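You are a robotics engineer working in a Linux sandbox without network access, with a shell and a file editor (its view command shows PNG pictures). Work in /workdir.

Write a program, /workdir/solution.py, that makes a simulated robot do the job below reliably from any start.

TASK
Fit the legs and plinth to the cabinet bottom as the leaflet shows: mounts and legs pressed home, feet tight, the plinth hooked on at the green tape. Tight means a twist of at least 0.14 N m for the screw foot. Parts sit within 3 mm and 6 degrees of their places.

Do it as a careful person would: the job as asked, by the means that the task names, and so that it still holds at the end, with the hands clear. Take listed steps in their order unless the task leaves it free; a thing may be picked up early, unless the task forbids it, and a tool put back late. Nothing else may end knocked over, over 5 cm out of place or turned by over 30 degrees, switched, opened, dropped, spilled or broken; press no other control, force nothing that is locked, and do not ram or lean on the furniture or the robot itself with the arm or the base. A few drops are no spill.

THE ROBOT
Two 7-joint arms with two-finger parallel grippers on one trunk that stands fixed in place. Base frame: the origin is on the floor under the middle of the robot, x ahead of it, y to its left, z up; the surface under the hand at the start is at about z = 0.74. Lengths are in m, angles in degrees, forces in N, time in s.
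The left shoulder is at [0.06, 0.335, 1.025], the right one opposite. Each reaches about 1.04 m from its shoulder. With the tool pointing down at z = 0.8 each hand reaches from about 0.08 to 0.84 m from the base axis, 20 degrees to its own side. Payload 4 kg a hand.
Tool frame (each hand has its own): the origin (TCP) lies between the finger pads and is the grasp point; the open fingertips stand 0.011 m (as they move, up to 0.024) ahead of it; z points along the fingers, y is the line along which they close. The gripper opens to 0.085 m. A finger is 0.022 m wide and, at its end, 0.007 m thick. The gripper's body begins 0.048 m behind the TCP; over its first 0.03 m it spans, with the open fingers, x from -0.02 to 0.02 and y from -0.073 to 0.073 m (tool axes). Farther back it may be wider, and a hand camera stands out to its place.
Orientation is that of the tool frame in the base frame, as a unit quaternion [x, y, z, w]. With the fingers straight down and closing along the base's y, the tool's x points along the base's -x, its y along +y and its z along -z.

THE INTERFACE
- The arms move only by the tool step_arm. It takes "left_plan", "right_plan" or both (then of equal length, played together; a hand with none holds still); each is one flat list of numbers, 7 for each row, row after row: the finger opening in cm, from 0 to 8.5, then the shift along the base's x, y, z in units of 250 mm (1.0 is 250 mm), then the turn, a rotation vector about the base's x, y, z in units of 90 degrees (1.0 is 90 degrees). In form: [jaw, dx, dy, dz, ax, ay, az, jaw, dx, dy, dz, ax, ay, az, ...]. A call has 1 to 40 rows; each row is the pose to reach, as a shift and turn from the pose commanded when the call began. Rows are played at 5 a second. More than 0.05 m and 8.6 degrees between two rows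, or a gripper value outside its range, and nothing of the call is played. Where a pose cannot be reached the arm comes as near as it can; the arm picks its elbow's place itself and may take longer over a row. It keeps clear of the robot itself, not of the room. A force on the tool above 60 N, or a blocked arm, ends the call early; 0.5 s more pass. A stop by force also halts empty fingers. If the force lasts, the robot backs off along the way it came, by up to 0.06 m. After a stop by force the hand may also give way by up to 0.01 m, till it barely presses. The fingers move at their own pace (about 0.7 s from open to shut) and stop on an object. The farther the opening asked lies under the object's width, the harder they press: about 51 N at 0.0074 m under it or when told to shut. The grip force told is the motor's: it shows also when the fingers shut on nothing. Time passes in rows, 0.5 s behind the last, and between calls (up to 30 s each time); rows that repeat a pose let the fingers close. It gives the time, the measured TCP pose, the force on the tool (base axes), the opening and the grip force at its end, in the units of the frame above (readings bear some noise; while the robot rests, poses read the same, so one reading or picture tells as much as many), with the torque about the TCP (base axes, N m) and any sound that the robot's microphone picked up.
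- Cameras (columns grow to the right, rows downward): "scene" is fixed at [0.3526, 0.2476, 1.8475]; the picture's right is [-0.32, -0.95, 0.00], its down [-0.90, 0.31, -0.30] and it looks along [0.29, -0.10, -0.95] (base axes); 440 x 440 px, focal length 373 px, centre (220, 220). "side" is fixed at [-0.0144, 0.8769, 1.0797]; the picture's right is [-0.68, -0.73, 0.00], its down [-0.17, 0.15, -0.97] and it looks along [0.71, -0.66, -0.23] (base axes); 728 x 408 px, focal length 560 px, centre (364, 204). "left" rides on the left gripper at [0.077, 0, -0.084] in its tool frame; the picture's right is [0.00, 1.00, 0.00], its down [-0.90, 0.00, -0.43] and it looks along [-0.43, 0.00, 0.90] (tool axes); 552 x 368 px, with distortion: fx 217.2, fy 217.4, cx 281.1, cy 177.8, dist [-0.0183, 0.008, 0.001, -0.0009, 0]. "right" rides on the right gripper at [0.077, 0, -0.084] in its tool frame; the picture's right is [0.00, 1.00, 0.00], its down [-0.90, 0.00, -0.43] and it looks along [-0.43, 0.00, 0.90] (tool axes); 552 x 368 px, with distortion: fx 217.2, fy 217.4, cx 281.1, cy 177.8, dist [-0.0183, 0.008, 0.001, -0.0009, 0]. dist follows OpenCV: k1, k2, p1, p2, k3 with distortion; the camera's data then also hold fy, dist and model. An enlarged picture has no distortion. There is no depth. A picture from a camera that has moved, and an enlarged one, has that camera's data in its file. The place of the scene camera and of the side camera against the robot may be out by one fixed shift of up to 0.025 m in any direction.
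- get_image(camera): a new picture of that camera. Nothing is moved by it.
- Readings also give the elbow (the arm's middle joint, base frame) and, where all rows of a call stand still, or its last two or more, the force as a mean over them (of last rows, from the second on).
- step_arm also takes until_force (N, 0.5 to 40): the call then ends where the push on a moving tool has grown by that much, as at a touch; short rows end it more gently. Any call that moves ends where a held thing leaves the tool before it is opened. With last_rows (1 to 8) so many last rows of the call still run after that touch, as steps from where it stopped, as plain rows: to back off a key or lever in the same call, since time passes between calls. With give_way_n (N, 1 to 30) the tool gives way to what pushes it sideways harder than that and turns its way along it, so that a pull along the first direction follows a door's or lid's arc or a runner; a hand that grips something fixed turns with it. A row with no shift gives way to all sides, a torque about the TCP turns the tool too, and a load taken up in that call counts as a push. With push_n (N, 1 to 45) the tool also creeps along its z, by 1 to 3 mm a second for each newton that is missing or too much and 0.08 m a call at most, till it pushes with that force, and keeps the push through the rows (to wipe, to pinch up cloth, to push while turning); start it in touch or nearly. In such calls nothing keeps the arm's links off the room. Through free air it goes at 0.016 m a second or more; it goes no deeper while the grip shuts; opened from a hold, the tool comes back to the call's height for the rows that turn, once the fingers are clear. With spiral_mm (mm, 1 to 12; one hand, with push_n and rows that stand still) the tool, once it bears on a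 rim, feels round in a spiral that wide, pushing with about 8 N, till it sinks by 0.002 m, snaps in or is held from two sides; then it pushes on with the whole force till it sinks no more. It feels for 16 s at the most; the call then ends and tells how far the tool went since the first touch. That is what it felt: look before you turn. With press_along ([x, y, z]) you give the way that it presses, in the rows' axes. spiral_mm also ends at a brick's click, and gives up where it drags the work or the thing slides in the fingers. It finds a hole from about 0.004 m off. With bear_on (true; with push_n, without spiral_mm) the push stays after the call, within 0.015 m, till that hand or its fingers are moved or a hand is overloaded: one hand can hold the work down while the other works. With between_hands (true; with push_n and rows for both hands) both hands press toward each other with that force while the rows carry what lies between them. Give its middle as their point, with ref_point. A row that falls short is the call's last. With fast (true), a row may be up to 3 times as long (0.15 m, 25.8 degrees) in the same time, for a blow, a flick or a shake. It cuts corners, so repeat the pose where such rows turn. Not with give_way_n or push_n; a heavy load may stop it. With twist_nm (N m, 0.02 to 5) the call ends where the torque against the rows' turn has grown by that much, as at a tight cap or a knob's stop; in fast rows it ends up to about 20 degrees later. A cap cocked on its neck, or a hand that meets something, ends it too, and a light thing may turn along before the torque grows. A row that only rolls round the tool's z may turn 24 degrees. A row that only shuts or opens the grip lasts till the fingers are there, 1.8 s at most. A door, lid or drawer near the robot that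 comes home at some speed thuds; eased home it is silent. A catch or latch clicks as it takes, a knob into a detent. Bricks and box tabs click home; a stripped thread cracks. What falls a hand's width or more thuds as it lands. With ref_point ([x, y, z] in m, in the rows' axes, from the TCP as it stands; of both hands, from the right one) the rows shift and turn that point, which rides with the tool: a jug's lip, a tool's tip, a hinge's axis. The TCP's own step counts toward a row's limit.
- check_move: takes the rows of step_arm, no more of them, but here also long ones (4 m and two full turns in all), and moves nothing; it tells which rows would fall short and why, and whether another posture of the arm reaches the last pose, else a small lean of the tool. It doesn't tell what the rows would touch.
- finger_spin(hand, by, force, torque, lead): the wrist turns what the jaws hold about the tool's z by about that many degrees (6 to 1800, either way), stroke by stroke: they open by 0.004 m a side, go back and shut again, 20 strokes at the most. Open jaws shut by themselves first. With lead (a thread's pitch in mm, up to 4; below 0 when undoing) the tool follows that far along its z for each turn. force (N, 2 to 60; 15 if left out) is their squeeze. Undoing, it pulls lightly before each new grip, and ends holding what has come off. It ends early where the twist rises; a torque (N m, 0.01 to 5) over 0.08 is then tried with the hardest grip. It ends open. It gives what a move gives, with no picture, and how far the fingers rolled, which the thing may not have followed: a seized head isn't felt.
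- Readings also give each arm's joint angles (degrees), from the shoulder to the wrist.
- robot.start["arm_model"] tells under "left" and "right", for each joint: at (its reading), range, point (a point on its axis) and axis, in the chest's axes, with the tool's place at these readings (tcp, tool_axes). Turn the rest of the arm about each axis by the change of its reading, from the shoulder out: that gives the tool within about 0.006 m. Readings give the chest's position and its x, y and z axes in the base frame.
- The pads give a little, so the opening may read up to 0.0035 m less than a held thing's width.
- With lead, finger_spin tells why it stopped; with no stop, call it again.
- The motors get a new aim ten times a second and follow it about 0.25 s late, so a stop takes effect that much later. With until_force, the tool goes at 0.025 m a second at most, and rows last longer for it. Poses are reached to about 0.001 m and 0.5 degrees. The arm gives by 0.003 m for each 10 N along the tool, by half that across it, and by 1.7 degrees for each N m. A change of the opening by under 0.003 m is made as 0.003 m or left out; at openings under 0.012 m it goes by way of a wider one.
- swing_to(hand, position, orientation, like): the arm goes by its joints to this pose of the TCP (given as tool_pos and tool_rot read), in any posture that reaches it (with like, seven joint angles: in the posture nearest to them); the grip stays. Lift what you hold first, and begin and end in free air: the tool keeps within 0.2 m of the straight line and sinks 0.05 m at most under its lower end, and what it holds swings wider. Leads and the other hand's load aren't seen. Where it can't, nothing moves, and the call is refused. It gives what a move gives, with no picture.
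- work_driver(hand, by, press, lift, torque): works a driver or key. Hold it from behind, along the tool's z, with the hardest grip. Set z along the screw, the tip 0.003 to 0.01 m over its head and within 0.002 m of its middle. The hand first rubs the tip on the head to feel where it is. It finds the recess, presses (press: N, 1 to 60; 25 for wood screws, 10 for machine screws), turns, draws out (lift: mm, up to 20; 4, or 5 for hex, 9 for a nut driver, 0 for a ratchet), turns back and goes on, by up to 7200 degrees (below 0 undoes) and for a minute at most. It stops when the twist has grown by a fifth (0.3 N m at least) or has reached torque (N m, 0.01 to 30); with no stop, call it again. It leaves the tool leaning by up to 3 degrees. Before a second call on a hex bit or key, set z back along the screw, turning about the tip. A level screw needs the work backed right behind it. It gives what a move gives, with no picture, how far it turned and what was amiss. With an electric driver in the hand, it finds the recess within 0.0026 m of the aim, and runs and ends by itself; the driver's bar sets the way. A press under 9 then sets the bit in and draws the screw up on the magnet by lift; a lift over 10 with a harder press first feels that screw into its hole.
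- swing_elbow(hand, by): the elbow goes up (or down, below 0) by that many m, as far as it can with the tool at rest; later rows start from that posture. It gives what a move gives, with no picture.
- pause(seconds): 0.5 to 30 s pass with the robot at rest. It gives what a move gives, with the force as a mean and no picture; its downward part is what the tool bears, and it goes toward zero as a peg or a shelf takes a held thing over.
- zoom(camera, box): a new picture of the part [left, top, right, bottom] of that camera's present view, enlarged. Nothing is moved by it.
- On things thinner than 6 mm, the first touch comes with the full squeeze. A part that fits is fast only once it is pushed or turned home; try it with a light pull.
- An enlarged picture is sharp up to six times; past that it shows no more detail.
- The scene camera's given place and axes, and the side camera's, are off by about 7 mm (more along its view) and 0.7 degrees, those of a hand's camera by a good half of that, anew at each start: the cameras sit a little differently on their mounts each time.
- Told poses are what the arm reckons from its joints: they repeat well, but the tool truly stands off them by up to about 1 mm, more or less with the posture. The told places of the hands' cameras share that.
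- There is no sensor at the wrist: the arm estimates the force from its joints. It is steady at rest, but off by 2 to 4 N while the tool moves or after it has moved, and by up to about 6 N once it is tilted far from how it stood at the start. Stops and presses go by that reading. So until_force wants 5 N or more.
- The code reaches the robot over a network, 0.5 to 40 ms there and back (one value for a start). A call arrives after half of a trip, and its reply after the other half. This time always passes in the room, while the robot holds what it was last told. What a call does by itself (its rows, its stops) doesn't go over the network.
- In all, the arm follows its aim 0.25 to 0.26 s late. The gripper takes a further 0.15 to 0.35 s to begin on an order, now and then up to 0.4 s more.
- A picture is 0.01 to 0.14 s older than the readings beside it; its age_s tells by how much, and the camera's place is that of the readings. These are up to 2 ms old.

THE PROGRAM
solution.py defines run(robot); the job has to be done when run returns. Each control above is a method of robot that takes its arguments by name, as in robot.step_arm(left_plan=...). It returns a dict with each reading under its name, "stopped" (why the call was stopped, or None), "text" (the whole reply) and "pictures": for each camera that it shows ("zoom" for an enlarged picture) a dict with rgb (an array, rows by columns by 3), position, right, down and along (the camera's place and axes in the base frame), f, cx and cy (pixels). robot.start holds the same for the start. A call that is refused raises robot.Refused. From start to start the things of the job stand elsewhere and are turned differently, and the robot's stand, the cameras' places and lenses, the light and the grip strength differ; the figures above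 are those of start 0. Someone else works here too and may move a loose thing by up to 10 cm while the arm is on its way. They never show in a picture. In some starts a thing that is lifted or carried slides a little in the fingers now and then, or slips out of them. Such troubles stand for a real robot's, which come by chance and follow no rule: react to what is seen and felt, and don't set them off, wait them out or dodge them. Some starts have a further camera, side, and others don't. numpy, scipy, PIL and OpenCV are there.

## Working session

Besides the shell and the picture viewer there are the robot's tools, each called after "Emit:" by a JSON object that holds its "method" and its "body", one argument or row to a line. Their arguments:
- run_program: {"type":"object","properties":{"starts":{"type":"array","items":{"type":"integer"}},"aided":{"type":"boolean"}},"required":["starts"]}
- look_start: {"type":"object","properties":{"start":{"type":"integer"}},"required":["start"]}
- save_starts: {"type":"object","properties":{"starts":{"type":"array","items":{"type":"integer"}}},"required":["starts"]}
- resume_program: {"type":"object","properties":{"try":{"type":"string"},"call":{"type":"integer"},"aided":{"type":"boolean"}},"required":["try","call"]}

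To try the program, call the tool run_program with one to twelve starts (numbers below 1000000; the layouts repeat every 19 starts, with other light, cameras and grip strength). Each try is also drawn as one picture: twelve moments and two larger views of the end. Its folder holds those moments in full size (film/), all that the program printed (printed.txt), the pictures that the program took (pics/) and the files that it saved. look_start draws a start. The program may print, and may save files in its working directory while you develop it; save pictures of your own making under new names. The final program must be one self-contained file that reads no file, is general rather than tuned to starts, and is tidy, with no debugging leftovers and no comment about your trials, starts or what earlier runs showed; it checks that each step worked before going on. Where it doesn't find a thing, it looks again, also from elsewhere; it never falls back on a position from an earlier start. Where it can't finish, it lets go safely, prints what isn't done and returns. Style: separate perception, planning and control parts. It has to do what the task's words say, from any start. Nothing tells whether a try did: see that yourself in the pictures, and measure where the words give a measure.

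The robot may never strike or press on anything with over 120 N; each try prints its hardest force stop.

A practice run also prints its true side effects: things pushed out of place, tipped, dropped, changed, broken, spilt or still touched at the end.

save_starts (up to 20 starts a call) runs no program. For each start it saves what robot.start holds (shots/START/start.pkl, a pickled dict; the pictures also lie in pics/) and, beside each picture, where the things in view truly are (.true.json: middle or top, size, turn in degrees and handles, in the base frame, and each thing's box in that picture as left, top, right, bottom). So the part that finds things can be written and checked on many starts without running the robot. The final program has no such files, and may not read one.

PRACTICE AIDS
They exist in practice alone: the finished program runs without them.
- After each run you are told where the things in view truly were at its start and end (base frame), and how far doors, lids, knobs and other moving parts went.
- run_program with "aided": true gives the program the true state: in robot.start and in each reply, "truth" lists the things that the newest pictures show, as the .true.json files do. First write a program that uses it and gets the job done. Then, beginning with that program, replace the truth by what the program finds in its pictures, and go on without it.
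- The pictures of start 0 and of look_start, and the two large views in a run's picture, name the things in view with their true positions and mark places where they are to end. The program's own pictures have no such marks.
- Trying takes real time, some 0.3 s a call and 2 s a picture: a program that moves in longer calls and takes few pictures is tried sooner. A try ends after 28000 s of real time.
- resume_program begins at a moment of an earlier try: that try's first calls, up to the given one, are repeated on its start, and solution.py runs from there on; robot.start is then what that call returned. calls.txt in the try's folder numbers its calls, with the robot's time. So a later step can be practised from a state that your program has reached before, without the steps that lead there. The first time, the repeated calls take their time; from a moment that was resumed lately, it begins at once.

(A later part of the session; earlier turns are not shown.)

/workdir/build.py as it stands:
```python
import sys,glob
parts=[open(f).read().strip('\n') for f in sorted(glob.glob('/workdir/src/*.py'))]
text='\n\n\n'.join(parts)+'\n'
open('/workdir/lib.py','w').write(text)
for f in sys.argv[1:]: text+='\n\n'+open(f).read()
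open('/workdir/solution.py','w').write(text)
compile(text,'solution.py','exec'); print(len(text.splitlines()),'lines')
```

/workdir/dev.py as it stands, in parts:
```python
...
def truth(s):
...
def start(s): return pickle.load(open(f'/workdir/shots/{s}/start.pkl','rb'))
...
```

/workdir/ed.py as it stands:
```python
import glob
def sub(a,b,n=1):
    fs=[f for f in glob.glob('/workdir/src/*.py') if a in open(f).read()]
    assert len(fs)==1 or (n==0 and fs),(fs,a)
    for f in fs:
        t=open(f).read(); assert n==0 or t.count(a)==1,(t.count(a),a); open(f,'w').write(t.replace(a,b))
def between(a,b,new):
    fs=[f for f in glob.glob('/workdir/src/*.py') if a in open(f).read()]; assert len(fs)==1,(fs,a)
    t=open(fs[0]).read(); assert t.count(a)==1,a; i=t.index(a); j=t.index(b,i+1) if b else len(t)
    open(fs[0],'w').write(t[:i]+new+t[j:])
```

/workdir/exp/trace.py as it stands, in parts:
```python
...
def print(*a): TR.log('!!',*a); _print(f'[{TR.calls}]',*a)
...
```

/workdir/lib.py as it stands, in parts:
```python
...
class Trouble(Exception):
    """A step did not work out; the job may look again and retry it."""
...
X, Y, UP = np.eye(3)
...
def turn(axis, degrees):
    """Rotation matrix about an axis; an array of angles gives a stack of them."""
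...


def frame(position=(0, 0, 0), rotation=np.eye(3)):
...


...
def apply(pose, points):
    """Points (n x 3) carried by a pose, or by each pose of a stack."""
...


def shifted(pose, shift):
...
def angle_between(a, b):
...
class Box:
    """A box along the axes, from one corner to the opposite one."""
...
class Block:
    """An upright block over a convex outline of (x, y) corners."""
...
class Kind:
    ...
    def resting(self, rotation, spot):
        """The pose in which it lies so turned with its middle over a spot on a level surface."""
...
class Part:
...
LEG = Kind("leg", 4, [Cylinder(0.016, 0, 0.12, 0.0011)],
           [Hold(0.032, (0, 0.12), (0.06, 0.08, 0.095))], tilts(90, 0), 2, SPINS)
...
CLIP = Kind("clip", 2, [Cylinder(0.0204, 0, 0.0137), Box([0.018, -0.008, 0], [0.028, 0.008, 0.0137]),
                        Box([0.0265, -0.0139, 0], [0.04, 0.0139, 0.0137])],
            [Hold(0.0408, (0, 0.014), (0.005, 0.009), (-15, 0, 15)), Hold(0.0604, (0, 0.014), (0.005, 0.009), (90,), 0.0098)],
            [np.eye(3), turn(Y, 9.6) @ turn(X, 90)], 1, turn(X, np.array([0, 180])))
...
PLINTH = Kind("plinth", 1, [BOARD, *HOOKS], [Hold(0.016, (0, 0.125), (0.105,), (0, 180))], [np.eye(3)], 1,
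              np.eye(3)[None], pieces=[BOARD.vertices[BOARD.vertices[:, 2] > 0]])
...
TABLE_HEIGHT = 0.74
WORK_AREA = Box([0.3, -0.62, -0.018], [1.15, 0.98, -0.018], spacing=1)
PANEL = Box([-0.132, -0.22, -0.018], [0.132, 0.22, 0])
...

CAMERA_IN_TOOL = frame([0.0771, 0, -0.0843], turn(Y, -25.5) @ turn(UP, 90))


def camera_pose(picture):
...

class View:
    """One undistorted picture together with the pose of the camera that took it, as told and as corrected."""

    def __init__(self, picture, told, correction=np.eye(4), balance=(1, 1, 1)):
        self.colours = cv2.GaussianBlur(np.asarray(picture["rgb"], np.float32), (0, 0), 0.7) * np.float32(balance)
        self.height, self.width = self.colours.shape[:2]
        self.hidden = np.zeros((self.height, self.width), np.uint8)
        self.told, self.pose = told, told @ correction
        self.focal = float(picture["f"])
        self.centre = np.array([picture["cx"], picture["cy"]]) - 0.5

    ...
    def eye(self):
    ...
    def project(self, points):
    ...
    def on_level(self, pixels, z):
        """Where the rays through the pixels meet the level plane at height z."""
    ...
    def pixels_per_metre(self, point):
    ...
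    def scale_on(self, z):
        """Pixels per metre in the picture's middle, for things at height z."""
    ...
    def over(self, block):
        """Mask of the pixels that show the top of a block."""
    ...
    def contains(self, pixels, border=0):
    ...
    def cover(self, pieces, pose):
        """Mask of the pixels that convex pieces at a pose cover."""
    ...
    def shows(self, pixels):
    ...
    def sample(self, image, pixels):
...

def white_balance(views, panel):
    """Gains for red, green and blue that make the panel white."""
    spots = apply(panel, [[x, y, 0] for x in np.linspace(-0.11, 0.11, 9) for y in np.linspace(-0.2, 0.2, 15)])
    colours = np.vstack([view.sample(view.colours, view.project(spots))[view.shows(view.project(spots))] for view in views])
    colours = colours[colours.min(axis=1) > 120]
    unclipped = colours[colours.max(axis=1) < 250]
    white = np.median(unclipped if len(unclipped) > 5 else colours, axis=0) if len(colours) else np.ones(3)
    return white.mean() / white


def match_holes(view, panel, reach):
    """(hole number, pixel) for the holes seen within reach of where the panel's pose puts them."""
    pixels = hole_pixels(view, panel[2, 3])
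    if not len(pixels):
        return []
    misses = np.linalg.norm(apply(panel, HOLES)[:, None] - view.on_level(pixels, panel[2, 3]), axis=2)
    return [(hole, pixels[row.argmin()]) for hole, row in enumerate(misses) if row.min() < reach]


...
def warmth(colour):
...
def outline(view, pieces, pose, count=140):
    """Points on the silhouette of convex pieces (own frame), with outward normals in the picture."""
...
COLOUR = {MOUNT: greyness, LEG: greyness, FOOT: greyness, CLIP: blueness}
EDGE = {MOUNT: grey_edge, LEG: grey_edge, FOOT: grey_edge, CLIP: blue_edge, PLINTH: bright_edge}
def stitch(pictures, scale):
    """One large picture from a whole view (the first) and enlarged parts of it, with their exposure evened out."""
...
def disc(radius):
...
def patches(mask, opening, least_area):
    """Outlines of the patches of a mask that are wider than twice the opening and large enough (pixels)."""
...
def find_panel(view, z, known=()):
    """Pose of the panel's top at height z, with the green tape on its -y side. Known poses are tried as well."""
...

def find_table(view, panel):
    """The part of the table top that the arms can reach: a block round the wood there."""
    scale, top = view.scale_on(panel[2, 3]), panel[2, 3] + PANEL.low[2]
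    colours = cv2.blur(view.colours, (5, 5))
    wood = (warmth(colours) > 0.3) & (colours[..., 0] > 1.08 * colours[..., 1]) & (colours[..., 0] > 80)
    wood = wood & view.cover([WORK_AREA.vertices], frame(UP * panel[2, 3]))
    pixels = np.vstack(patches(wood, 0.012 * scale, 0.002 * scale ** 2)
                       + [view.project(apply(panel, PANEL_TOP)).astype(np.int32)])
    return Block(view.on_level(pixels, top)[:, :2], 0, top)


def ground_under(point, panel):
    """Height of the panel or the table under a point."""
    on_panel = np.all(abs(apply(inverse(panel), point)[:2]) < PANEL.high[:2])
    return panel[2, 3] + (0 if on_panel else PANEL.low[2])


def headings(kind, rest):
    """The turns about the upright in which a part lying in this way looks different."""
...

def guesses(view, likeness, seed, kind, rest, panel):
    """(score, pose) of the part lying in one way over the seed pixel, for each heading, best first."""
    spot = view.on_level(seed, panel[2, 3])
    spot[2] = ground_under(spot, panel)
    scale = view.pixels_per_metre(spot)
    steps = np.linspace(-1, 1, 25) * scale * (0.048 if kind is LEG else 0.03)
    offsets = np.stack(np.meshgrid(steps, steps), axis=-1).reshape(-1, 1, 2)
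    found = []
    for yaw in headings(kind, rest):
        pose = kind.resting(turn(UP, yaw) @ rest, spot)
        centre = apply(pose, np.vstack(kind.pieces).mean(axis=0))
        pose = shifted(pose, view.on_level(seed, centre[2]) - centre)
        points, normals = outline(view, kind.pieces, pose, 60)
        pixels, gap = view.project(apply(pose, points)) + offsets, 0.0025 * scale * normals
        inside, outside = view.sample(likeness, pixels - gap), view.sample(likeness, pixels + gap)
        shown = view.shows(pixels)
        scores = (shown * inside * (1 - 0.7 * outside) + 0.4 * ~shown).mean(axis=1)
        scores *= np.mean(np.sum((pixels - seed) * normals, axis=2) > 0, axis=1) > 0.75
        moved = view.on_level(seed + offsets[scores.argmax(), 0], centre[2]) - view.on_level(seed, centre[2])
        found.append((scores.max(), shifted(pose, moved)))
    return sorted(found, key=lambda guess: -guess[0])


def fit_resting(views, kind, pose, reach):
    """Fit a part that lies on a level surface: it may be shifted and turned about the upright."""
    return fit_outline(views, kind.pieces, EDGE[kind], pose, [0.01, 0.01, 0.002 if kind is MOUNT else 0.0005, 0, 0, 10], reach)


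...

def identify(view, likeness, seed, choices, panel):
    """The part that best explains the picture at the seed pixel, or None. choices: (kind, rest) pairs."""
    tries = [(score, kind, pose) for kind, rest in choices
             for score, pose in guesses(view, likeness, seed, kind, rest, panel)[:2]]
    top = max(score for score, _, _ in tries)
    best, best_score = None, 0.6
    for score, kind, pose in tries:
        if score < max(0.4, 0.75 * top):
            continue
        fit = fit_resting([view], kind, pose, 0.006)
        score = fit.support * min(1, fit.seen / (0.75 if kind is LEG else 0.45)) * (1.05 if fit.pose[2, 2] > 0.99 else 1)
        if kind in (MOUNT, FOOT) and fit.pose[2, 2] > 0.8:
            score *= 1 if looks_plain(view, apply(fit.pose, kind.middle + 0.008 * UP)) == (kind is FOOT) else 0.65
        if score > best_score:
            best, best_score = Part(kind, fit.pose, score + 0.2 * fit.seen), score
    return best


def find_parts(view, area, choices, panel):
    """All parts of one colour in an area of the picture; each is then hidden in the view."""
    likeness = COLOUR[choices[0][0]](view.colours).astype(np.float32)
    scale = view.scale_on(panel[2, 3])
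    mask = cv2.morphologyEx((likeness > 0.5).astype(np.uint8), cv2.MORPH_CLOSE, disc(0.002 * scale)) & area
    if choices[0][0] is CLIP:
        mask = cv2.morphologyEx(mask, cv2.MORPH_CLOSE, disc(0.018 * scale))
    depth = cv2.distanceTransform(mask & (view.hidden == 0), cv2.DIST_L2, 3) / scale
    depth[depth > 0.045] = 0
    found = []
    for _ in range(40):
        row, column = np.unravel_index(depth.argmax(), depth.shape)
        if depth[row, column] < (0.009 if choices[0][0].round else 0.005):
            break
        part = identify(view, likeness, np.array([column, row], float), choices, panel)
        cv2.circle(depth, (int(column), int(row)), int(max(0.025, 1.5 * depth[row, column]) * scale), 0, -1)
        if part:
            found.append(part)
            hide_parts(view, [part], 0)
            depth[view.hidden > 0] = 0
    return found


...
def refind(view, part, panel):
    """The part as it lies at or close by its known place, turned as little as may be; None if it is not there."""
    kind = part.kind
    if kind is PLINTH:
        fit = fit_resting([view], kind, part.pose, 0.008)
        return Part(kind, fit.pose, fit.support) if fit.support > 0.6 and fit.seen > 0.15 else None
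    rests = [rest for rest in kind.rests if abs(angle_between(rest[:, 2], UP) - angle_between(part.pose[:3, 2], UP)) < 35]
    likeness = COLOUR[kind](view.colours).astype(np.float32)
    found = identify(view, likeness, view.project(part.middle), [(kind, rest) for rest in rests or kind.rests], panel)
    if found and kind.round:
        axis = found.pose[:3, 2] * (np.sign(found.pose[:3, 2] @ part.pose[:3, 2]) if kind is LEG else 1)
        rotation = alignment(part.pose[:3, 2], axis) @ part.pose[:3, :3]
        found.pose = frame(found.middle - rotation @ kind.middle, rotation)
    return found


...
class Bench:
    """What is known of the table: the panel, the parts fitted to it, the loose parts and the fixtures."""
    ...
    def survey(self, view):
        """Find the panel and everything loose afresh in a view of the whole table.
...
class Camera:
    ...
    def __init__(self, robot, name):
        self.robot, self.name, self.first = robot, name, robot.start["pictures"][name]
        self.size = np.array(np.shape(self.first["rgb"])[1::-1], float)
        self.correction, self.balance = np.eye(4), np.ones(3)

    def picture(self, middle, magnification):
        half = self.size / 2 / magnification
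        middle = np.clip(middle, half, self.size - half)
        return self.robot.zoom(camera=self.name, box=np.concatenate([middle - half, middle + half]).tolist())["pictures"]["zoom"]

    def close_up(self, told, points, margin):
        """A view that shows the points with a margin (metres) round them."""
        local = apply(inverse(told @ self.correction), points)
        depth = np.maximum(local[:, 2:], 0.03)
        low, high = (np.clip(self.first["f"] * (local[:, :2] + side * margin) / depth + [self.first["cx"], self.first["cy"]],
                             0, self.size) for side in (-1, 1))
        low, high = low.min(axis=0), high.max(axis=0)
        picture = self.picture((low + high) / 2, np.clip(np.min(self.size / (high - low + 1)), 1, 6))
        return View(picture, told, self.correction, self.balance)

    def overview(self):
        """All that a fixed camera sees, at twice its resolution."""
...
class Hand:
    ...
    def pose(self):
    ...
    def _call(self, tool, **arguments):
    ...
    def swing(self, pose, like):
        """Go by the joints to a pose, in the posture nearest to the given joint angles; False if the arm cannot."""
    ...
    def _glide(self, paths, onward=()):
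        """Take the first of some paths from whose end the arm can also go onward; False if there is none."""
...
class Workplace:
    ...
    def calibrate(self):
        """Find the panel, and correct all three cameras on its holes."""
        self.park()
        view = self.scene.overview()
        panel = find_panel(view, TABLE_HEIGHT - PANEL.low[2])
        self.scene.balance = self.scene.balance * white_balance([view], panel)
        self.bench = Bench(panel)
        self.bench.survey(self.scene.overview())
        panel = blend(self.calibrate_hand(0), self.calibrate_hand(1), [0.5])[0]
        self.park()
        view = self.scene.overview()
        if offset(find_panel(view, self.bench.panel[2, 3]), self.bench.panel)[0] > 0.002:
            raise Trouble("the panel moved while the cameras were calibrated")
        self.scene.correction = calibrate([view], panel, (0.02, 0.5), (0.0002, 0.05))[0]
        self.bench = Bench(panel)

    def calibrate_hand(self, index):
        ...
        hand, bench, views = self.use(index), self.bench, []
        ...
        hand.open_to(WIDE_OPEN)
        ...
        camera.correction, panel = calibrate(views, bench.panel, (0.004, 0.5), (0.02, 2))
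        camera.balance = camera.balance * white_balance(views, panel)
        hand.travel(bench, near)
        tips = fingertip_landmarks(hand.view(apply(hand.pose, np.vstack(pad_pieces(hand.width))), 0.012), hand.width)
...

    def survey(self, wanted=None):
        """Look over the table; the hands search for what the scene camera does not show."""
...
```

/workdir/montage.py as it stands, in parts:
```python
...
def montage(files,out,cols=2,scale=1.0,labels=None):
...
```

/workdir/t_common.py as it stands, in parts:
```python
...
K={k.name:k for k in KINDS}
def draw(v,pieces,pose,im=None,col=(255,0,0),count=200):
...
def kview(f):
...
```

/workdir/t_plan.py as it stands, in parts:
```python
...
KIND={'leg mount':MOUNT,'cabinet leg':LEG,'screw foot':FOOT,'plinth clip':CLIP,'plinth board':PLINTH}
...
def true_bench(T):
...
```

```bash
cd /workdir && cat > e.py <<'E'
from ed import *
between('''    def swing(self, pose, like):''','''    def _glide(''','''    def swing(self, pose, like):
        """Go by the joints to a pose, in the posture nearest to the given joint angles; False if the arm cannot."""
        try:
            reply = self._call("swing_to", hand=self.name, position=pose[:3, 3].tolist(), like=like.tolist(),
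                               orientation=Rotation.from_matrix(pose[:3, :3]).as_quat().tolist())
        except Trouble:
            return False
        if reply["stopped"]:
            raise Trouble(f"the {self.name} arm was stopped: {reply['stopped']}")
        return True

''')
E
python3 e.py && python3 build.py && python3 -c "
from dev import *
for t in truth(9): print({k:v for k,v in t.items() if k in ('name','centre','size','yaw','tilt')})
"; ls runs; ls runs/005_start0 runs/006_start8 2>/dev/null | head -20; cat exp/survey.py; cat t_find.py
```

```text
2062 lines
{'name': 'cabinet bottom panel', 'centre': [0.671, 0.173, 0.749], 'size': [0.44, 0.264, 0.018], 'yaw': -91.0, 'tilt': 0}
{'name': 'plinth clip', 'centre': [0.483, -0.034, 0.747], 'size': [0.06, 0.04, 0.014], 'yaw': -90.0, 'tilt': 0}
{'name': 'plinth clip', 'centre': [0.716, -0.217, 0.747], 'size': [0.06, 0.04, 0.014], 'yaw': 35.0, 'tilt': 0}
{'name': 'plinth board', 'centre': [0.642, -0.338, 0.808], 'size': [0.026, 0.26, 0.125], 'yaw': -113.0, 'tilt': 0}
{'name': 'leg mount', 'centre': [0.51, 0.44, 0.764], 'size': [0.058, 0.058, 0.04], 'yaw': -90.0, 'tilt': 0}
{'name': 'cabinet leg', 'centre': [0.491, 0.559, 0.756], 'size': [0.032, 0.032, 0.12], 'yaw': 63.0, 'tilt': 90}
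{'name': 'screw foot', 'centre': [0.596, -0.115, 0.756], 'size': [0.056, 0.056, 0.033], 'yaw': 91.0, 'tilt': 0}
{'name': 'leg mount', 'centre': [0.596, 0.44, 0.764], 'size': [0.058, 0.058, 0.04], 'yaw': -90.0, 'tilt': 0}
{'name': 'cabinet leg', 'centre': [0.55, 0.616, 0.756], 'size': [0.032, 0.032, 0.12], 'yaw': -96.0, 'tilt': 90}
{'name': 'screw foot', 'centre': [0.495, -0.133, 0.756], 'size': [0.056, 0.056, 0.033], 'yaw': 58.0, 'tilt': 0}
{'name': 'leg mount', 'centre': [0.682, 0.44, 0.764], 'size': [0.058, 0.058, 0.04], 'yaw': -90.0, 'tilt': 0}
{'name': 'cabinet leg', 'centre': [0.763, 0.645, 0.756], 'size': [0.032, 0.032, 0.12], 'yaw': -145.0, 'tilt': 90}
{'name': 'screw foot', 'centre': [0.697, -0.123, 0.756], 'size': [0.056, 0.056, 0.033], 'yaw': -69.0, 'tilt': 0}
{'name': 'leg mount', 'centre': [0.768, 0.44, 0.764], 'size': [0.058, 0.058, 0.04], 'yaw': -90.0, 'tilt': 0}
{'name': 'cabinet leg', 'centre': [0.686, 0.515, 0.756], 'size': [0.032, 0.032, 0.12], 'yaw': 10.0, 'tilt': 90}
{'name': 'screw foot', 'centre': [0.873, -0.128, 0.756], 'size': [0.056, 0.056, 0.033], 'yaw': -137.0, 'tilt': 0}
002_start0
003_start0
004_start0
005_start1
005_start2
005_start3
006_start10
006_start13
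006_start14
006_start16
006_start17
006_start7
007_start0
008_start0
009_start0
010_start0
011_start0
012_start0
013_start0
014_start0
014_start1
015_start1
015_start13
015_start15
015_start16
015_start17
015_start18
015_start2
015_start3
015_start5
015_start6
015_start7
015_start9
017_start0
017_start1
017_start2
import pickle, time
def run(robot):
    rd=dict(robot.start); H={h:Hand(robot,h,rd) for h in('left','right')}
    out={'cal':{'left':[],'right':[]},'scene':[],'close':[],'truth':robot.start['truth']}
    def z(cam,box): return robot.zoom(camera=cam,box=[float(b) for b in box])['pictures']['zoom']
    def go(h,T):
        qs=H[h].arm.ranked_postures(T,H[h].joints)
        if not qs: print('unreachable',h,T[:3,3]); return False
        try: H[h].swing(T,qs[0]); return True
        except Trouble as e: print(e); return False
    DOWN=turn(Y,180)
    def park(h):
        s=1 if h=='left' else -1
        return go(h,frame([0.25,0.68*s,1.08],turn(UP,180+s*50)@DOWN))
    park('right'); park('left')
    full=z('scene',[0,0,440,440]); out['scene'].append(full); print(full['f'],full['cx'])
    panel=find_panel(View(full),0.758)
    print('panel',None if panel is None else panel[:3,3])
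    pt=[t for t in out['truth'] if 'panel' in t['name']][0]
    panel=frame([*pt['centre'][:2],0.758],turn(UP,pt['yaw']+90))
    v=View(full)
    for y in (-0.42,0,0.42):
        c=v.project(panel[:3,3]+[0.02,y,0]); s=v.pixels_per_metre(panel[:3,3])*0.33
        c=np.clip(c,s,440-s); out['scene'].append(z('scene',[c[0]-s,c[1]-s,c[0]+s,c[1]+s]))
    for h in('left','right'):
        hd=H[h]; tgt=apply(panel,[-0.05,0.06 if h=='left' else -0.12,0])
        az=heading(tgt-hd.arm.shoulder)
        for lean,yaw in ((40,180),(10,270),(10,180),(10,90),(20,0)):
            if h=='right': yaw=-yaw
            R=turn(UP,az)@turn(Y,-lean)@turn(UP,yaw)@DOWN
            Rc=R@CAMERA_IN_TOOL[:3,:3]
            eye=tgt-0.34*Rc@unit([0,-0.25,1])
            T=frame(eye,Rc)@inverse(CAMERA_IN_TOOL)
            T[2,3]=max(T[2,3],0.95)
            if go(h,T): out['cal'][h].append(z(h,[96,0,466,247]))
        T=frame(apply(panel,[-0.08,0.0 if h=='left' else -0.05,0.13]),turn(UP,0 if h=='right' else 180)@DOWN)
        if h=='right': T[:3,3]=apply(panel,[-0.11,-0.05,0.10])
        else: T[:3,3]=apply(panel,[0.0,0.0,0.10])
        if go(h,T):
            for jaw in (0.085,0.04):
                hd.play(np.repeat(hd.aim[None],4,0),jaw); out.setdefault('fing',[]).append((h,hd.width,hd.pose,z(h,[156,150,406,317])))
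            hd.play(np.repeat(hd.aim[None],4,0),0.085)
        for t in out['truth']:
            c=np.array(t['centre'])
            if 'panel' in t['name'] or (c[1]>panel[1,3])!=(h=='left'): continue
            if np.random.RandomState(int(1000*c[0]+len(out['close']))).rand()<0.35 and 'plinth' not in t['name']: continue
            az=heading(c-hd.arm.shoulder); dist=0.36 if 'board' in t['name'] else 0.29
            for lean in (12,25,35,45,55):
                R=turn(UP,az)@turn(Y,-lean)@turn(UP,180)@DOWN; Rc=R@CAMERA_IN_TOOL[:3,:3]
                T=frame(c-dist*Rc@unit([0,-0.2,1]),Rc)@inverse(CAMERA_IN_TOOL)
                T[2,3]=max(T[2,3],0.95)
                if hd.arm.strain(T[None])[0]<1: break
            if go(h,T):
                k=View(dict(robot.start['pictures'][h])); k.pose=hd.pose@CAMERA_IN_TOOL
                p=k.project(c); s=k.pixels_per_metre(c)*(0.18 if 'board' in t['name'] else 0.085)
                s=min(s,184); p=np.clip(p,[1.5*s,s],[552-1.5*s,368-s])
                out['close'].append((h,t,z(h,[p[0]-1.5*s,p[1]-s,p[0]+1.5*s,p[1]+s])))
            if 'leg'==t['name'][-3:] and t['tilt']>45:
                a=turn(UP,t['yaw'])@X
                T=frame(c-0.2*Rc@unit([0,-0.2,1]),Rc)@inverse(CAMERA_IN_TOOL); T[2,3]=max(T[2,3],0.88 if any(u['tilt']==0 and u['name'][-3:]=='leg' for u in out['truth']) else 0.8)
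                if T[2,3]<0.87 and go(h,T):
                    k.pose=hd.pose@CAMERA_IN_TOOL
                    for e in (1,-1):
                        p=k.project(c+e*0.042*a); s=31; p=np.clip(p,[1.5*s,s],[552-1.5*s,368-s])
                        out.setdefault('ends',[]).append((h,t,e,z(h,[p[0]-1.5*s,p[1]-s,p[0]+1.5*s,p[1]+s])))
                    hd.line(shifted(hd.aim,[0,0,0.1]))
            if 'board' in t['name']:
                for dx,dy,lean in ((-0.05,0.13,0),(-0.12,0.10,10)):
                    T=frame(c+[dx,dy,0.10],turn(UP,-80)@turn(Y,-lean)@DOWN)
                    if go(h,T):
                        k.pose=hd.pose@CAMERA_IN_TOOL; p=k.project(c); s=130; p=np.clip(p,[1.5*s,s],[552-1.5*s,368-s])
                        out.setdefault('board',[]).append((h,t,z(h,[p[0]-1.5*s,p[1]-s,p[0]+1.5*s,p[1]+s])))
                        for e in (1,-1):
                            p=k.project(c+[0.085*e,0.01,-0.02]); s=35; p=np.clip(p,[1.5*s,s],[552-1.5*s,368-s])
                            out['board'].append((h,t,z(h,[p[0]-1.5*s,p[1]-s,p[0]+1.5*s,p[1]+s])))
                hd.line(shifted(hd.aim,[0,0,0.07]))
        park(h)
    pickle.dump(out,open('survey.pkl','wb'))
    print('done',rd['clock'])
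from t_common import *
import time,sys
O=pickle.load(open('O.pkl','rb'))
ims=[]
NAME={'mount':'leg mount','leg':'cabinet leg','foot':'screw foot','clip':'plinth clip','plinth':'plinth board'}
def report(parts,truth):
    out=[]
    used=set()
    for p in parts:
        c=p.middle+(p.pose[:3,1]*0.005 if p.kind is PLINTH else 0)+(p.pose[:3,0]*0.01 if p.kind is CLIP else 0)
        T=[(i,t) for i,t in enumerate(truth) if 'panel' not in t['name']]
        i,t=min(T,key=lambda t:np.linalg.norm(np.array(t[1]['centre'])-c)); used.add(i)
        d=np.linalg.norm(np.array(t['centre'])-c)*1e3; tilt=angle_between(p.pose[:3,2],UP)
        bad=NAME[p.kind.name]!=t['name'] or d>8 or abs(tilt-t['tilt'])>5
        out.append(f"{'!!' if bad else ''}{p.kind.name}:{d:.0f}"+(f"(s{p.support:.2f} t{tilt:.0f}/{t['tilt']} {t['name']} {c})" if bad else ''))
    out+=['MISSING %s %s'%(t['name'],t['centre']) for i,t in enumerate(truth) if i not in used and 'panel' not in t['name']]
    return ' '.join(out)
if __name__=='__main__':
  for k,o in enumerate(O):
    t0=time.time()
    v=View(stitch(o['scene'],2),o['corr']['scene'],o['bal']['scene']); P=o['panel']
    area=table_mask(v,P)
    signs=find_signs(v,area,P,0.15)
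    pl=find_plinth(v,area,P); parts=[pl] if pl else []; t1=time.time()
    if pl: v.hide([BOARD.vertices],pl.pose,0)
    parts+=find_parts(v,area,[(CLIP,r) for r in CLIP.laid_out],P); t2=time.time()
    v.hidden|=1-cv2.erode(area,disc(2))
    parts+=find_parts(v,area,[(K,r) for K in (MOUNT,LEG,FOOT) for r in K.laid_out],P); t3=time.time()
    rack=find_rack(v,[p for p in parts if p.kind is MOUNT]); signs+=find_signs(v,area,P,0)
    print(k,report(parts,o['truth']),'rack',rack is not None,len(signs),np.diff([t0,t1,t2,t3,time.time()]))
    v.hidden[:]=0
    im=np.clip(v.colours,0,255).astype(np.uint8); im[area==0]//=2
    for p in parts: draw(v,p.kind.pieces,p.pose,im,{MOUNT:(255,0,0),LEG:(0,255,0),FOOT:(0,255,255)}.get(p.kind,(255,0,255)))
    if rack is not None: draw(v,[RACK.vertices],rack,im,(255,255,0),400)
    for b in signs: draw(v,[b.vertices[b.vertices[:,2]<0.75]],np.eye(4),im,(255,0,0),800)
    ims.append(im[100:720])
  montage(ims,'view/a.png',3,0.7)
```

```bash
cd /workdir && cat > e.py <<'E'
from ed import *
sub('''CAMERA_IN_TOOL = frame([0.0771, 0, -0.0843], turn(Y, -25.5) @ turn(UP, 90))
''','''CAMERA_IN_TOOL = frame([0.0771, 0, -0.0843], turn(Y, -25.5) @ turn(UP, 90))
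WOOD, WHITE = np.array([150, 123, 90]), 227
''')
sub('''class View:
''','''def balanced(rgb, balance):
    """Colours after the gains for red, green and blue, with overexposed channels filled in."""
    colours, clipped = np.asarray(rgb, np.float32) * np.float32(balance), np.asarray(rgb) > 250
    brightest = np.maximum(colours.max(axis=2), np.float32(WHITE) * clipped.all(axis=2))
    return np.where(clipped, brightest[..., None], colours)


class View:
''')
sub('''cv2.GaussianBlur(np.asarray(picture["rgb"], np.float32), (0, 0), 0.7) * np.float32(balance)''','''cv2.GaussianBlur(balanced(picture["rgb"], balance), (0, 0), 0.7)''')
between('''def white_balance(''','''def match_holes(''','''def colour_balance(picture):
    """Gains for red, green and blue that give the table's wood, the warmest thing in view, a standard colour."""
    view = View(picture, camera_pose(picture))
    colours = view.colours[view.over(WORK_AREA) > 0]
    return WOOD / np.median(colours[warmth(colours) > np.percentile(warmth(colours), 90) - 0.2], axis=0)


''')
sub('''WORK_AREA = Box([0.3, -0.62, -0.018], [1.15, 0.98, -0.018], spacing=1)''','''WORK_AREA = Block(np.array([[0.3, -0.62], [1.15, -0.62], [1.15, 0.98], [0.3, 0.98]]), 0, TABLE_HEIGHT)''')
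sub('''np.eye(4), np.ones(3)
''','''np.eye(4), colour_balance(self.first)
''')
sub('''        camera.balance = camera.balance * white_balance(views, panel)
''','')
sub('''        view = self.scene.overview()
        panel = find_panel(view, TABLE_HEIGHT - PANEL.low[2])
        self.scene.balance = self.scene.balance * white_balance([view], panel)
        self.bench = Bench(panel)
        self.bench.survey(self.scene.overview())
''','''        view = self.scene.overview()
        self.bench = Bench(find_panel(view, TABLE_HEIGHT - PANEL.low[2]))
        self.bench.survey(view)
''')
between('''def find_table(''','''def ground_under(''','''def find_table(view, panel):
    """The part of the table top that the arms can reach: a block round the wood that the panel lies on."""
    scale, top = view.scale_on(panel[2, 3]), panel[2, 3] + PANEL.low[2]
    colours = cv2.blur(view.colours, (5, 5))
    wood = (warmth(colours) > 0.3) & (colours[..., 0] > 1.08 * colours[..., 1]) & (colours[..., 0] > 80)
    mask = wood & view.over(WORK_AREA) | cv2.dilate(view.cover([PANEL.vertices], panel), disc(0.005 * scale))
    middle = view.project(panel[:3, 3]).tolist()
    patch = max(patches(mask, 0.006 * scale, 0), key=lambda patch: cv2.pointPolygonTest(patch, middle, True))
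    return Block(view.on_level(patch, top)[:, :2], 0, top)


''')
E
python3 e.py && python3 build.py && cat > t_dbg.py <<'E'
from t_plan import *
for f in sorted(glob.glob('runs/00[56]*/survey.pkl'))[:5]:
    o=pickle.load(open(f,'rb')); w=View(o['scene'][0],np.eye(4)); r=[]
    for p in o['scene'][1:]:
        st=stitch([o['scene'][0]],2); v=View(st,camera_pose(st)); u=View(p,camera_pose(p))
        px=np.random.rand(3000,2)*430+5; r.append(u.sample(u.colours,px).mean(0)/v.sample(v.colours,v.project(u.on_level(px,.74))).mean(0))
    print(f,np.array(r).ravel())
for s in range(39):
    st=start(s); b=true_bench(truth(s)); out=[]
    for c in ('scene','left','right'):
        p=st['pictures'][c]; bal=colour_balance(p); v=View(p,camera_pose(p),np.eye(4),bal)
        px=v.project(apply(b.panel,[[x,y,0] for x in np.linspace(-.1,.1,9) for y in np.linspace(-.19,.19,15)])); px=px[v.contains(px)]
        col=v.sample(v.colours,px) if len(px)>3 else np.zeros((1,3))
        out.append(f"{bal} {np.percentile(col,80,axis=0).round().astype(int)}")
    print(s,' | '.join(out))
E
python3 t_dbg.py
```

```text
2064 lines
runs/005_start1/survey.pkl [0.98 0.98 0.98 0.96 0.96 0.96 0.96 0.96 0.96]
runs/005_start2/survey.pkl [0.97 0.97 0.97 0.95 0.95 0.95 0.95 0.95 0.95]
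runs/005_start3/survey.pkl [0.96 0.95 0.95 0.92 0.92 0.91 0.92 0.92 0.91]
runs/006_start10/survey.pkl [0.98 0.98 0.98 0.97 0.97 0.97 0.97 0.97 0.96]
runs/006_start13/survey.pkl [0.97 0.97 0.97 0.95 0.95 0.95 0.95 0.95 0.95]
0 [0.92 0.9  0.88] [224 220 215] | [0.94 0.9  0.85] [211 208 201] | [0.84 0.82 0.77] [203 200 203]
1 [0.96 1.05 1.16] [214 216 217] | [0.88 0.91 0.95] [210 212 211] | [0.89 0.92 1.  ] [203 203 204]
2 [1.02 1.02 1.  ] [233 233 231] | [0.78 0.76 0.74] [227 227 227] | [0.88 0.89 0.9 ] [203 202 200]
3 [1.13 1.19 1.27] [230 232 234] | [0.8  0.86 0.95] [215 215 215] | [1.01 1.03 1.09] [214 215 215]
4 [0.87 0.87 0.94] [216 216 223] | [0.91 0.88 0.92] [210 211 216] | [0.74 0.76 0.81] [198 198 198]
5 [1.05 1.08 1.17] [223 227 227] | [0.91 0.94 1.05] [210 213 214] | [1.17 1.28 1.51] [213 218 222]
6 [0.92 0.95 1.03] [222 224 224] | [0.91 0.88 0.91] [215 216 216] | [0.99 1.03 1.11] [210 211 213]
7 [0.94 0.98 1.16] [221 223 223] | [0.91 0.89 0.94] [208 208 208] | [0.97 1.02 1.15] [202 202 203]
8 [1.05 1.1  1.2 ] [218 221 222] | [1.09 1.12 1.2 ] [220 223 223] | [0.99 1.04 1.12] [204 206 205]
9 [0.92 0.98 1.08] [215 216 220] | [0.87 0.9  1.  ] [209 209 213] | [0.9  0.93 1.01] [209 209 211]
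10 [0.93 1.01 1.13] [215 217 219] | [0.96 1.02 1.14] [208 210 212] | [0.87 0.94 1.03] [202 203 202]
11 [0.95 1.01 1.05] [212 214 214] | [1.03 1.04 1.06] [220 222 221] | [0.92 0.96 0.97] [216 216 215]
12 [0.88 0.88 0.92] [216 213 214] | [0.8  0.79 0.81] [227 227 227] | [0.98 0.95 0.97] [205 202 202]
13 [1.01 1.03 1.09] [232 234 233] | [1.13 1.17 1.29] [218 221 223] | [1.   1.01 1.1 ] [204 204 204]
14 [1.06 1.07 1.08] [220 223 220] | [1.12 1.18 1.18] [216 220 220] | [1.11 1.17 1.2 ] [209 212 212]
15 [1.11 1.14 1.19] [227 229 228] | [1.02 0.99 1.02] [226 229 227] | [1.1  1.1  1.11] [215 217 214]
16 [1.14 1.14 1.09] [220 222 219] | [1.16 1.16 1.16] [223 226 225] | [1.01 0.98 0.98] [205 205 204]
17 [0.99 1.01 1.05] [226 225 228] | [0.84 0.87 0.89] [214 213 211] | [1.04 1.07 1.14] [207 206 208]
18 [0.61 0.63 0.71] [227 227 227] | [0.81 0.87 0.98] [202 204 212] | [0.84 0.84 0.9 ] [198 199 205]
19 [1.04 1.07 1.06] [228 228 228] | [1.13 1.1  1.06] [220 222 220] | [0.93 0.92 0.92] [210 211 207]
20 [1.09 1.22 1.29] [223 227 227] | [0.96 1.   1.03] [209 212 211] | [1.1  1.08 1.09] [215 216 214]
21 [0.94 0.91 0.96] [211 208 206] | [0.78 0.8  0.82] [227 227 227] | [0.86 0.86 0.85] [205 203 199]
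22 [0.82 0.79 0.81] [227 227 227] | [0.84 0.89 0.96] [203 206 210] | [0.8  0.82 0.87] [201 202 203]
23 [1.06 1.05 1.01] [227 228 224] | [1.1  1.14 1.13] [220 223 221] | [0.92 0.91 0.88] [211 211 207]
24 [0.94 0.96 0.98] [217 217 218] | [0.84 0.84 0.86] [209 208 208] | [0.77 0.74 0.74] [227 227 227]
25 [1.02 1.05 1.12] [219 221 220] | [1.07 1.1  1.17] [216 218 218] | [0.91 0.95 1.02] [205 205 204]
26 [1.15 1.14 1.15] [242 244 241] | [1.04 1.06 1.11] [212 213 213] | [0.86 0.89 0.92] [207 207 205]
27 [0.88 0.88 0.88] [216 215 216] | [0.89 0.89 0.93] [207 207 207] | [0.78 0.79 0.8 ] [227 227 227]
28 [1.1  1.06 1.02] [220 221 218] | [1.04 1.02 1.01] [211 212 210] | [0.97 0.91 0.87] [212 212 207]
29 [0.96 0.97 0.99] [216 216 215] | [0.9  0.9  0.91] [207 207 206] | [1.   1.04 1.06] [217 218 217]
30 [0.99 0.92 0.91] [226 223 221] | [1.07 1.02 1.02] [227 226 223] | [1.09 1.   0.98] [205 202 201]
31 [0.99 0.99 1.03] [224 223 225] | [0.96 0.93 0.94] [216 216 216] | [0.92 0.95 1.  ] [210 210 210]
32 [1.   0.98 0.98] [234 233 232] | [0.91 0.9  0.92] [229 229 225] | [0.84 0.85 0.88] [204 201 200]
33 [0.83 0.82 0.8 ] [227 227 227] | [0.83 0.76 0.71] [227 227 227] | [0.84 0.82 0.78] [227 227 227]
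34 [1.05 1.09 1.13] [228 232 231] | [1.09 1.13 1.19] [228 231 230] | [1.07 1.13 1.21] [224 226 226]
35 [1.08 1.02 0.96] [223 222 216] | [0.98 0.97 0.93] [217 218 214] | [1.04 1.01 0.98] [212 212 208]
36 [0.87 0.89 0.96] [222 220 222] | [0.97 0.96 1.06] [210 209 213] | [0.83 0.81 0.84] [209 209 208]
37 [0.95 0.93 0.95] [223 224 223] | [1.05 1.01 1.01] [216 218 217] | [1.02 1.01 1.04] [213 215 213]
38 [1.08 1.13 1.29] [214 217 221] | [1.12 1.15 1.27] [217 220 223] | [1.04 1.1  1.24] [209 212 214]
```

```bash
cd /workdir && cat > e.py <<'E'
from ed import *
sub('''cv2.GaussianBlur(balanced(picture["rgb"], balance), (0, 0), 0.7)''','''cv2.GaussianBlur(np.asarray(picture["rgb"], np.float32), (0, 0), 0.7)''')
sub(''', correction=np.eye(4), balance=(1, 1, 1)):''',''', correction=np.eye(4)):''')
sub('''        return self.robot.zoom(camera=self.name, box=np.concatenate([middle - half, middle + half]).tolist())["pictures"]["zoom"]
''','''        box = np.concatenate([middle - half, middle + half]).tolist()
        picture = self.robot.zoom(camera=self.name, box=box)["pictures"]["zoom"]
        return dict(picture, rgb=balanced(picture["rgb"], self.balance))
''')
sub('''self.correction, self.balance)''','''self.correction)''',0)
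E
python3 e.py && python3 build.py && cat > t_refind.py <<'E'
from t_plan import *
def err(kind,pose,T):
    T=[t for t in T if KIND.get(t['name']) is kind]
    c=apply(pose,kind.middle+{CLIP:[0.0098,0,0],PLINTH:[0,0.005,0]}.get(kind,[0,0,0]))
    if not T: return 99,0
    t=min(T,key=lambda t:np.linalg.norm(np.array(t['centre'])-c))
    return np.linalg.norm((c-t['centre'])[:2])*1e3, abs(angle_between(pose[:3,2],UP)-t['tilt'])
if __name__=='__main__':
  n=0; E=[]; t0=time.time()
  for f in sorted(sum([glob.glob(f'runs/{r}*/k*_refind.pkl') for r in sys.argv[1:]],[])):
    v,d=kview(f); k=K[d['kind']]; p=Part(k,d['believed']); r=refind(v,p,d['panel']); n+=1
    e0=err(k,p.pose,d['truth']); e=err(k,r.pose,d['truth']) if r else None
    if e: E.append(e[0])
    if e is None or e[0]>3 or e[1]>5: print(f[5:],k.name,'believed',np.round(e0,1),'found',e and (np.round(e,1),round(r.support,2)))
  print(n,np.percentile(E,[50,90,99]),time.time()-t0)
E
python3 t_refind.py 015
```

```text
2066 lines
015_start16/k0210_refind.pkl leg believed [53.5  0. ] found None
015_start17/k0303_refind.pkl leg believed [2.7 0. ] found None
015_start17/k0328_refind.pkl leg believed [2. 0.] found None
015_start17/k0388_refind.pkl leg believed [0.3 0. ] found None
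015_start17/k0413_refind.pkl leg believed [1.1 0. ] found None
015_start17/k0438_refind.pkl leg believed [1.2 0. ] found None
015_start17/k0463_refind.pkl leg believed [1.3 0. ] found None
015_start17/k0488_refind.pkl leg believed [1. 0.] found None
015_start17/k0513_refind.pkl leg believed [1.3 0. ] found None
015_start18/k0199_refind.pkl mount believed [2.8 0. ] found (array([10.2,  0. ]), np.float64(0.87))
015_start18/k0203_refind.pkl mount believed [10.2  0. ] found (array([9.7, 0. ]), np.float64(0.88))
015_start18/k0233_refind.pkl leg believed [485.5  90. ] found None
015_start18/k0291_refind.pkl leg believed [1082.2   90. ] found None
015_start18/k0353_refind.pkl leg believed [557.2  90. ] found None
015_start18/k0376_refind.pkl leg believed [558.  90.] found None
015_start18/k0455_refind.pkl leg believed [558.2  90. ] found None
015_start18/k0478_refind.pkl leg believed [558.3  90. ] found None
015_start18/k0501_refind.pkl leg believed [504.1  90. ] found None
015_start18/k0559_refind.pkl leg believed [557.6  90. ] found None
015_start18/k0620_refind.pkl leg believed [527.8  90. ] found None
015_start18/k0643_refind.pkl leg believed [527.7  90. ] found None
015_start18/k0666_refind.pkl leg believed [527.8  90. ] found None
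015_start18/k0689_refind.pkl leg believed [527.5  90. ] found None
015_start18/k0712_refind.pkl leg believed [528.2  90. ] found None
015_start18/k0735_refind.pkl leg believed [527.7  90. ] found None
015_start2/k0794_refind.pkl foot believed [0.4 0. ] found None
015_start2/k0809_refind.pkl foot believed [0.4 0. ] found None
015_start2/k0908_refind.pkl foot believed [0.4 0. ] found None
015_start2/k0923_refind.pkl foot believed [0.5 0. ] found None
015_start2/k0938_refind.pkl foot believed [0.4 0. ] found None
015_start2/k0953_refind.pkl foot believed [0.4 0. ] found None
015_start2/k0968_refind.pkl foot believed [0.4 0. ] found None
015_start2/k0983_refind.pkl foot believed [0.4 0. ] found None
015_start7/k0186_refind.pkl leg believed [1.6 0. ] found None
015_start7/k0199_refind.pkl leg believed [1.6 0. ] found None
015_start7/k0247_refind.pkl leg believed [1.6 0. ] found None
015_start7/k0260_refind.pkl leg believed [1.6 0. ] found None
015_start7/k0308_refind.pkl leg believed [1.5 0. ] found None
015_start7/k0321_refind.pkl leg believed [1.5 0. ] found None
015_start7/k0370_refind.pkl leg believed [1.5 0. ] found None
015_start7/k0383_refind.pkl leg believed [1.6 0. ] found None
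015_start7/k0396_refind.pkl leg believed [1.6 0. ] found None
015_start7/k0409_refind.pkl leg believed [1.5 0. ] found None
015_start7/k0422_refind.pkl leg believed [1.5 0. ] found None
015_start7/k0435_refind.pkl leg believed [1.6 0. ] found None
274 [0.72 1.37 2.83] 25.243401050567627
```

```bash
cd /workdir && python3 montage.py view/a.jpg 3 0.9 runs/015_start17/v0303_refind.jpg runs/015_start17/v0388_refind.jpg runs/015_start18/v0199_refind.jpg runs/015_start2/v0794_refind.jpg runs/015_start7/v0186_refind.jpg runs/015_start16/v0210_refind.jpg
```

```text
(no output)
```

View /workdir/view/a.jpg

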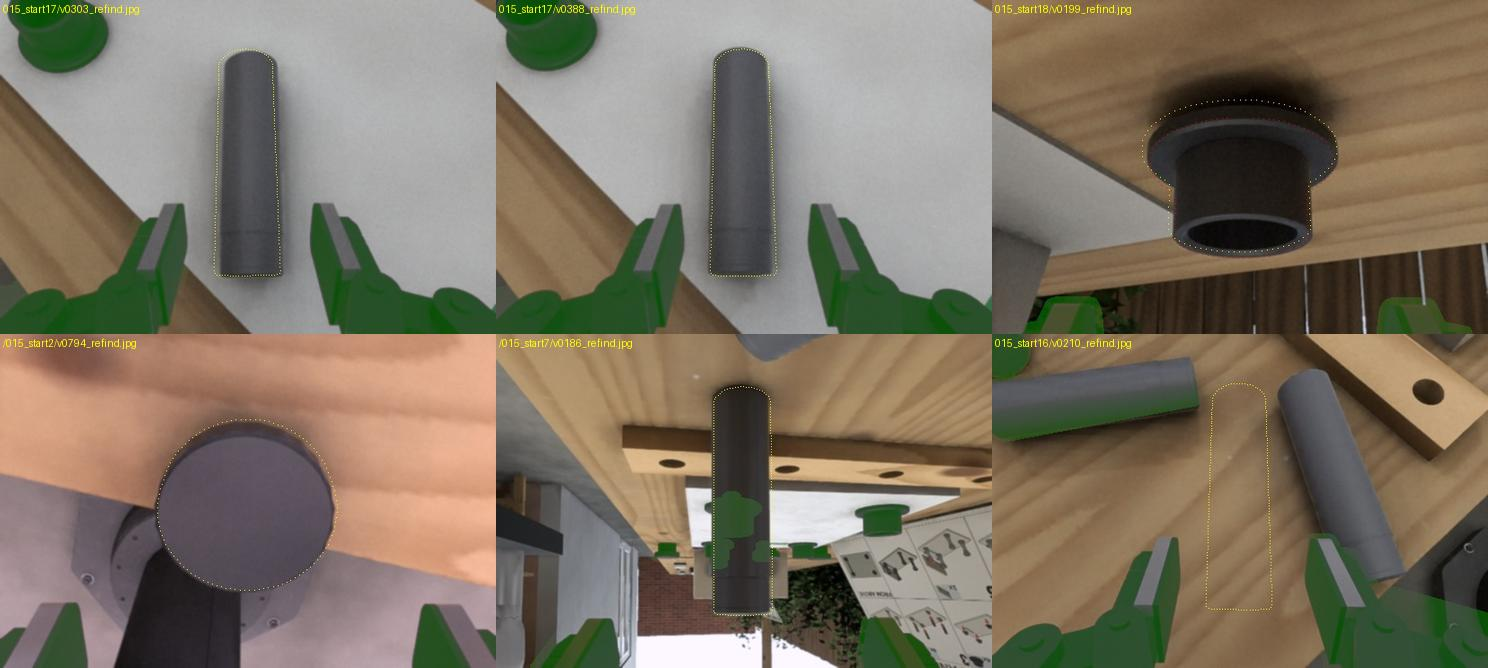

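```bash
cd /workdir && cat > e.py <<'E'
from ed import *
between('''def guesses(''','''def fit_resting(''','''def match(view, kind, pose, offsets=np.zeros(2)):
    """How well the picture suits a part at a pose, shifted by pixels: (its colour within, its edge round it)."""
    points, normals = outline(view, kind.pieces, pose, 60)
    pixels, gap = view.project(apply(pose, points)) + offsets, 0.0025 * view.pixels_per_metre(pose[:3, 3]) * normals
    inside, outside, shown = view.sample(view.colours, pixels - gap), view.sample(view.colours, pixels + gap), view.shows(pixels)
    colour = COLOUR[kind](inside)
    edge = np.maximum(colour * (1 - 0.7 * COLOUR[kind](outside)), EDGE[kind](inside, outside))
    return np.where(shown, colour, 1).mean(axis=-1), np.where(shown, edge, 0.4).mean(axis=-1)


def guesses(view, seed, kind, rest, panel):
    """(score, pose) of the part lying in one way over the seed pixel, for each heading, best first."""
    spot = view.on_level(seed, panel[2, 3])
    spot[2] = ground_under(spot, panel)
    steps = np.linspace(-1, 1, 25) * view.pixels_per_metre(spot) * (0.048 if kind is LEG else 0.03)
    grid, found = np.stack(np.meshgrid(steps, steps), axis=-1).reshape(-1, 1, 2), []
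    for yaw in headings(kind, rest):
        pose = kind.resting(turn(UP, yaw) @ rest, spot)
        centre = apply(pose, np.vstack(kind.pieces).mean(axis=0))
        pose = shifted(pose, view.on_level(seed, centre[2]) - centre)
        points, normals = outline(view, kind.pieces, pose, 60)
        offsets = grid[np.mean(np.sum((view.project(apply(pose, points)) + grid - seed) * normals, axis=2) > 0, axis=1) > 0.75]
        if len(offsets):
            scores = match(view, kind, pose, offsets)[1]
            moved = view.on_level(seed + offsets[scores.argmax(), 0], centre[2]) - view.on_level(seed, centre[2])
            found.append((scores.max(), shifted(pose, moved)))
    return sorted(found, key=lambda guess: -guess[0])


''')
sub('''def identify(view, likeness, seed, choices, panel):''','''def identify(view, seed, choices, panel):''')
sub('''guesses(view, likeness, seed, kind, rest, panel)[:2]]
    top = max(score for score, _, _ in tries)''','''guesses(view, seed, kind, rest, panel)[:2]]
    top = max((score for score, _, _ in tries), default=0)''')
sub('''identify(view, likeness, np.array''','''identify(view, np.array''')
sub('''    likeness = COLOUR[choices[0][0]](view.colours).astype(np.float32)
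    scale = view.scale_on(panel[2, 3])
    mask = cv2.morphologyEx((likeness > 0.5)''','''    likeness, scale = COLOUR[choices[0][0]](view.colours), view.scale_on(panel[2, 3])
    mask = cv2.morphologyEx((likeness > 0.5)''')
between('''    kind = part.kind
    if kind is PLINTH:
        fit = fit_resting([view], kind, part.pose, 0.008)''','''    if found and kind.round:''','''    kind = part.kind
    fit = fit_resting([view], kind, part.pose, 0.008)
    if kind is PLINTH:
        return Part(kind, fit.pose, fit.support) if fit.support > 0.6 and fit.seen > 0.15 else None
    rests = [rest for rest in kind.rests if abs(angle_between(rest[:, 2], UP) - angle_between(part.pose[:3, 2], UP)) < 35]
    found = identify(view, view.project(part.middle), [(kind, rest) for rest in rests or kind.rests], panel)
    unmoved = Part(kind, fit.pose, fit.support + 0.2 * fit.seen)
    if fit.support > 0.4 and fit.seen > 0.3 and match(view, kind, fit.pose)[0] > 0.7:
        found = found if found and found.support > unmoved.support + 0.05 else unmoved
''')
E
python3 e.py && python3 build.py && python3 t_refind.py 015 | grep -v "start18.*leg"
```

```text
2073 lines
015_start16/k0210_refind.pkl leg believed [53.5  0. ] found None
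015_start17/k0413_refind.pkl leg believed [1.1 0. ] found None
015_start17/k0463_refind.pkl leg believed [1.3 0. ] found None
015_start18/k0199_refind.pkl mount believed [2.8 0. ] found (array([9.8, 0. ]), np.float64(0.88))
015_start18/k0203_refind.pkl mount believed [10.2  0. ] found (array([9.7, 0. ]), np.float64(0.84))
274 [0.74 1.36 2.62] 29.363925457000732
```

```bash
cd /workdir && cat > t_dbg.py <<'E'
from t_plan import *
ims=[]
for f in ('015_start17/k0413','015_start17/k0463','015_start17/k0388','015_start18/k0199'):
    v,d=kview(f'runs/{f}_refind.pkl'); k=K[d['kind']]
    fit=fit_resting([v],k,d['believed'],0.008); print(fit.support,fit.seen,match(v,k,fit.pose),(fit.pose-d['believed'])[:3,3]*1e3)
    px=v.project(apply(fit.pose,k.middle)); y=int(px[1]); x=int(px[0])
    print(v.colours[y,x-60:x+60:3].mean(1).round())
    im=draw(v,k.pieces,fit.pose); ims.append(im)
montage(ims,'view/a.jpg',2,1.0)
E
python3 t_dbg.py
```

```text
0.24285714285714285 1.0 (np.float32(1.0), np.float32(0.44814798)) [0.62 1.29 0.01]
[130. 129. 126. 123. 119. 118. 111. 107. 106.  93.  65.  64.  61.  61.  65.  69.  73.  76.  79.  79.  79.  77.  73.  74.  71.  68.  67.  67.  66.  67.  69.  79.  94.  95. 108. 119. 122. 127. 127.
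 131.]
0.2571428571428571 1.0 (np.float32(1.0), np.float32(0.44623634)) [-1.92 -1.9  -0.2 ]
[128. 123. 122. 118. 116. 109. 103.  97.  94.  90.  63.  59.  58.  60.  62.  65.  67.  71.  74.  75.  77.  75.  75.  71.  71.  70.  66.  66.  65.  64.  68.  81. 104. 102. 110. 118. 120. 125. 129.
 138.]
0.5357142857142857 1.0 (np.float32(1.0), np.float32(0.5094492)) [0.24 1.72 0.07]
[156. 152. 146. 143. 139. 136. 127. 122. 121. 103.  74.  72.  73.  74.  79.  80.  85.  91.  90.  90.  90.  88.  85.  84.  83.  79.  79.  78.  80.  79.  78.  91. 106. 115. 125. 131. 138. 144. 147.
 154.]
0.676056338028169 1.0 (np.float32(0.9455928), np.float32(0.918815)) [11.37 -4.71 -1.47]
[31. 31. 29. 29. 28. 29. 29. 29. 29. 27. 31. 26. 31. 28. 26. 28. 26. 28. 29. 28. 28. 23. 26. 25. 27. 27. 26. 28. 26. 25. 24. 22. 24. 25. 24. 23. 22. 22. 23. 25.]
```

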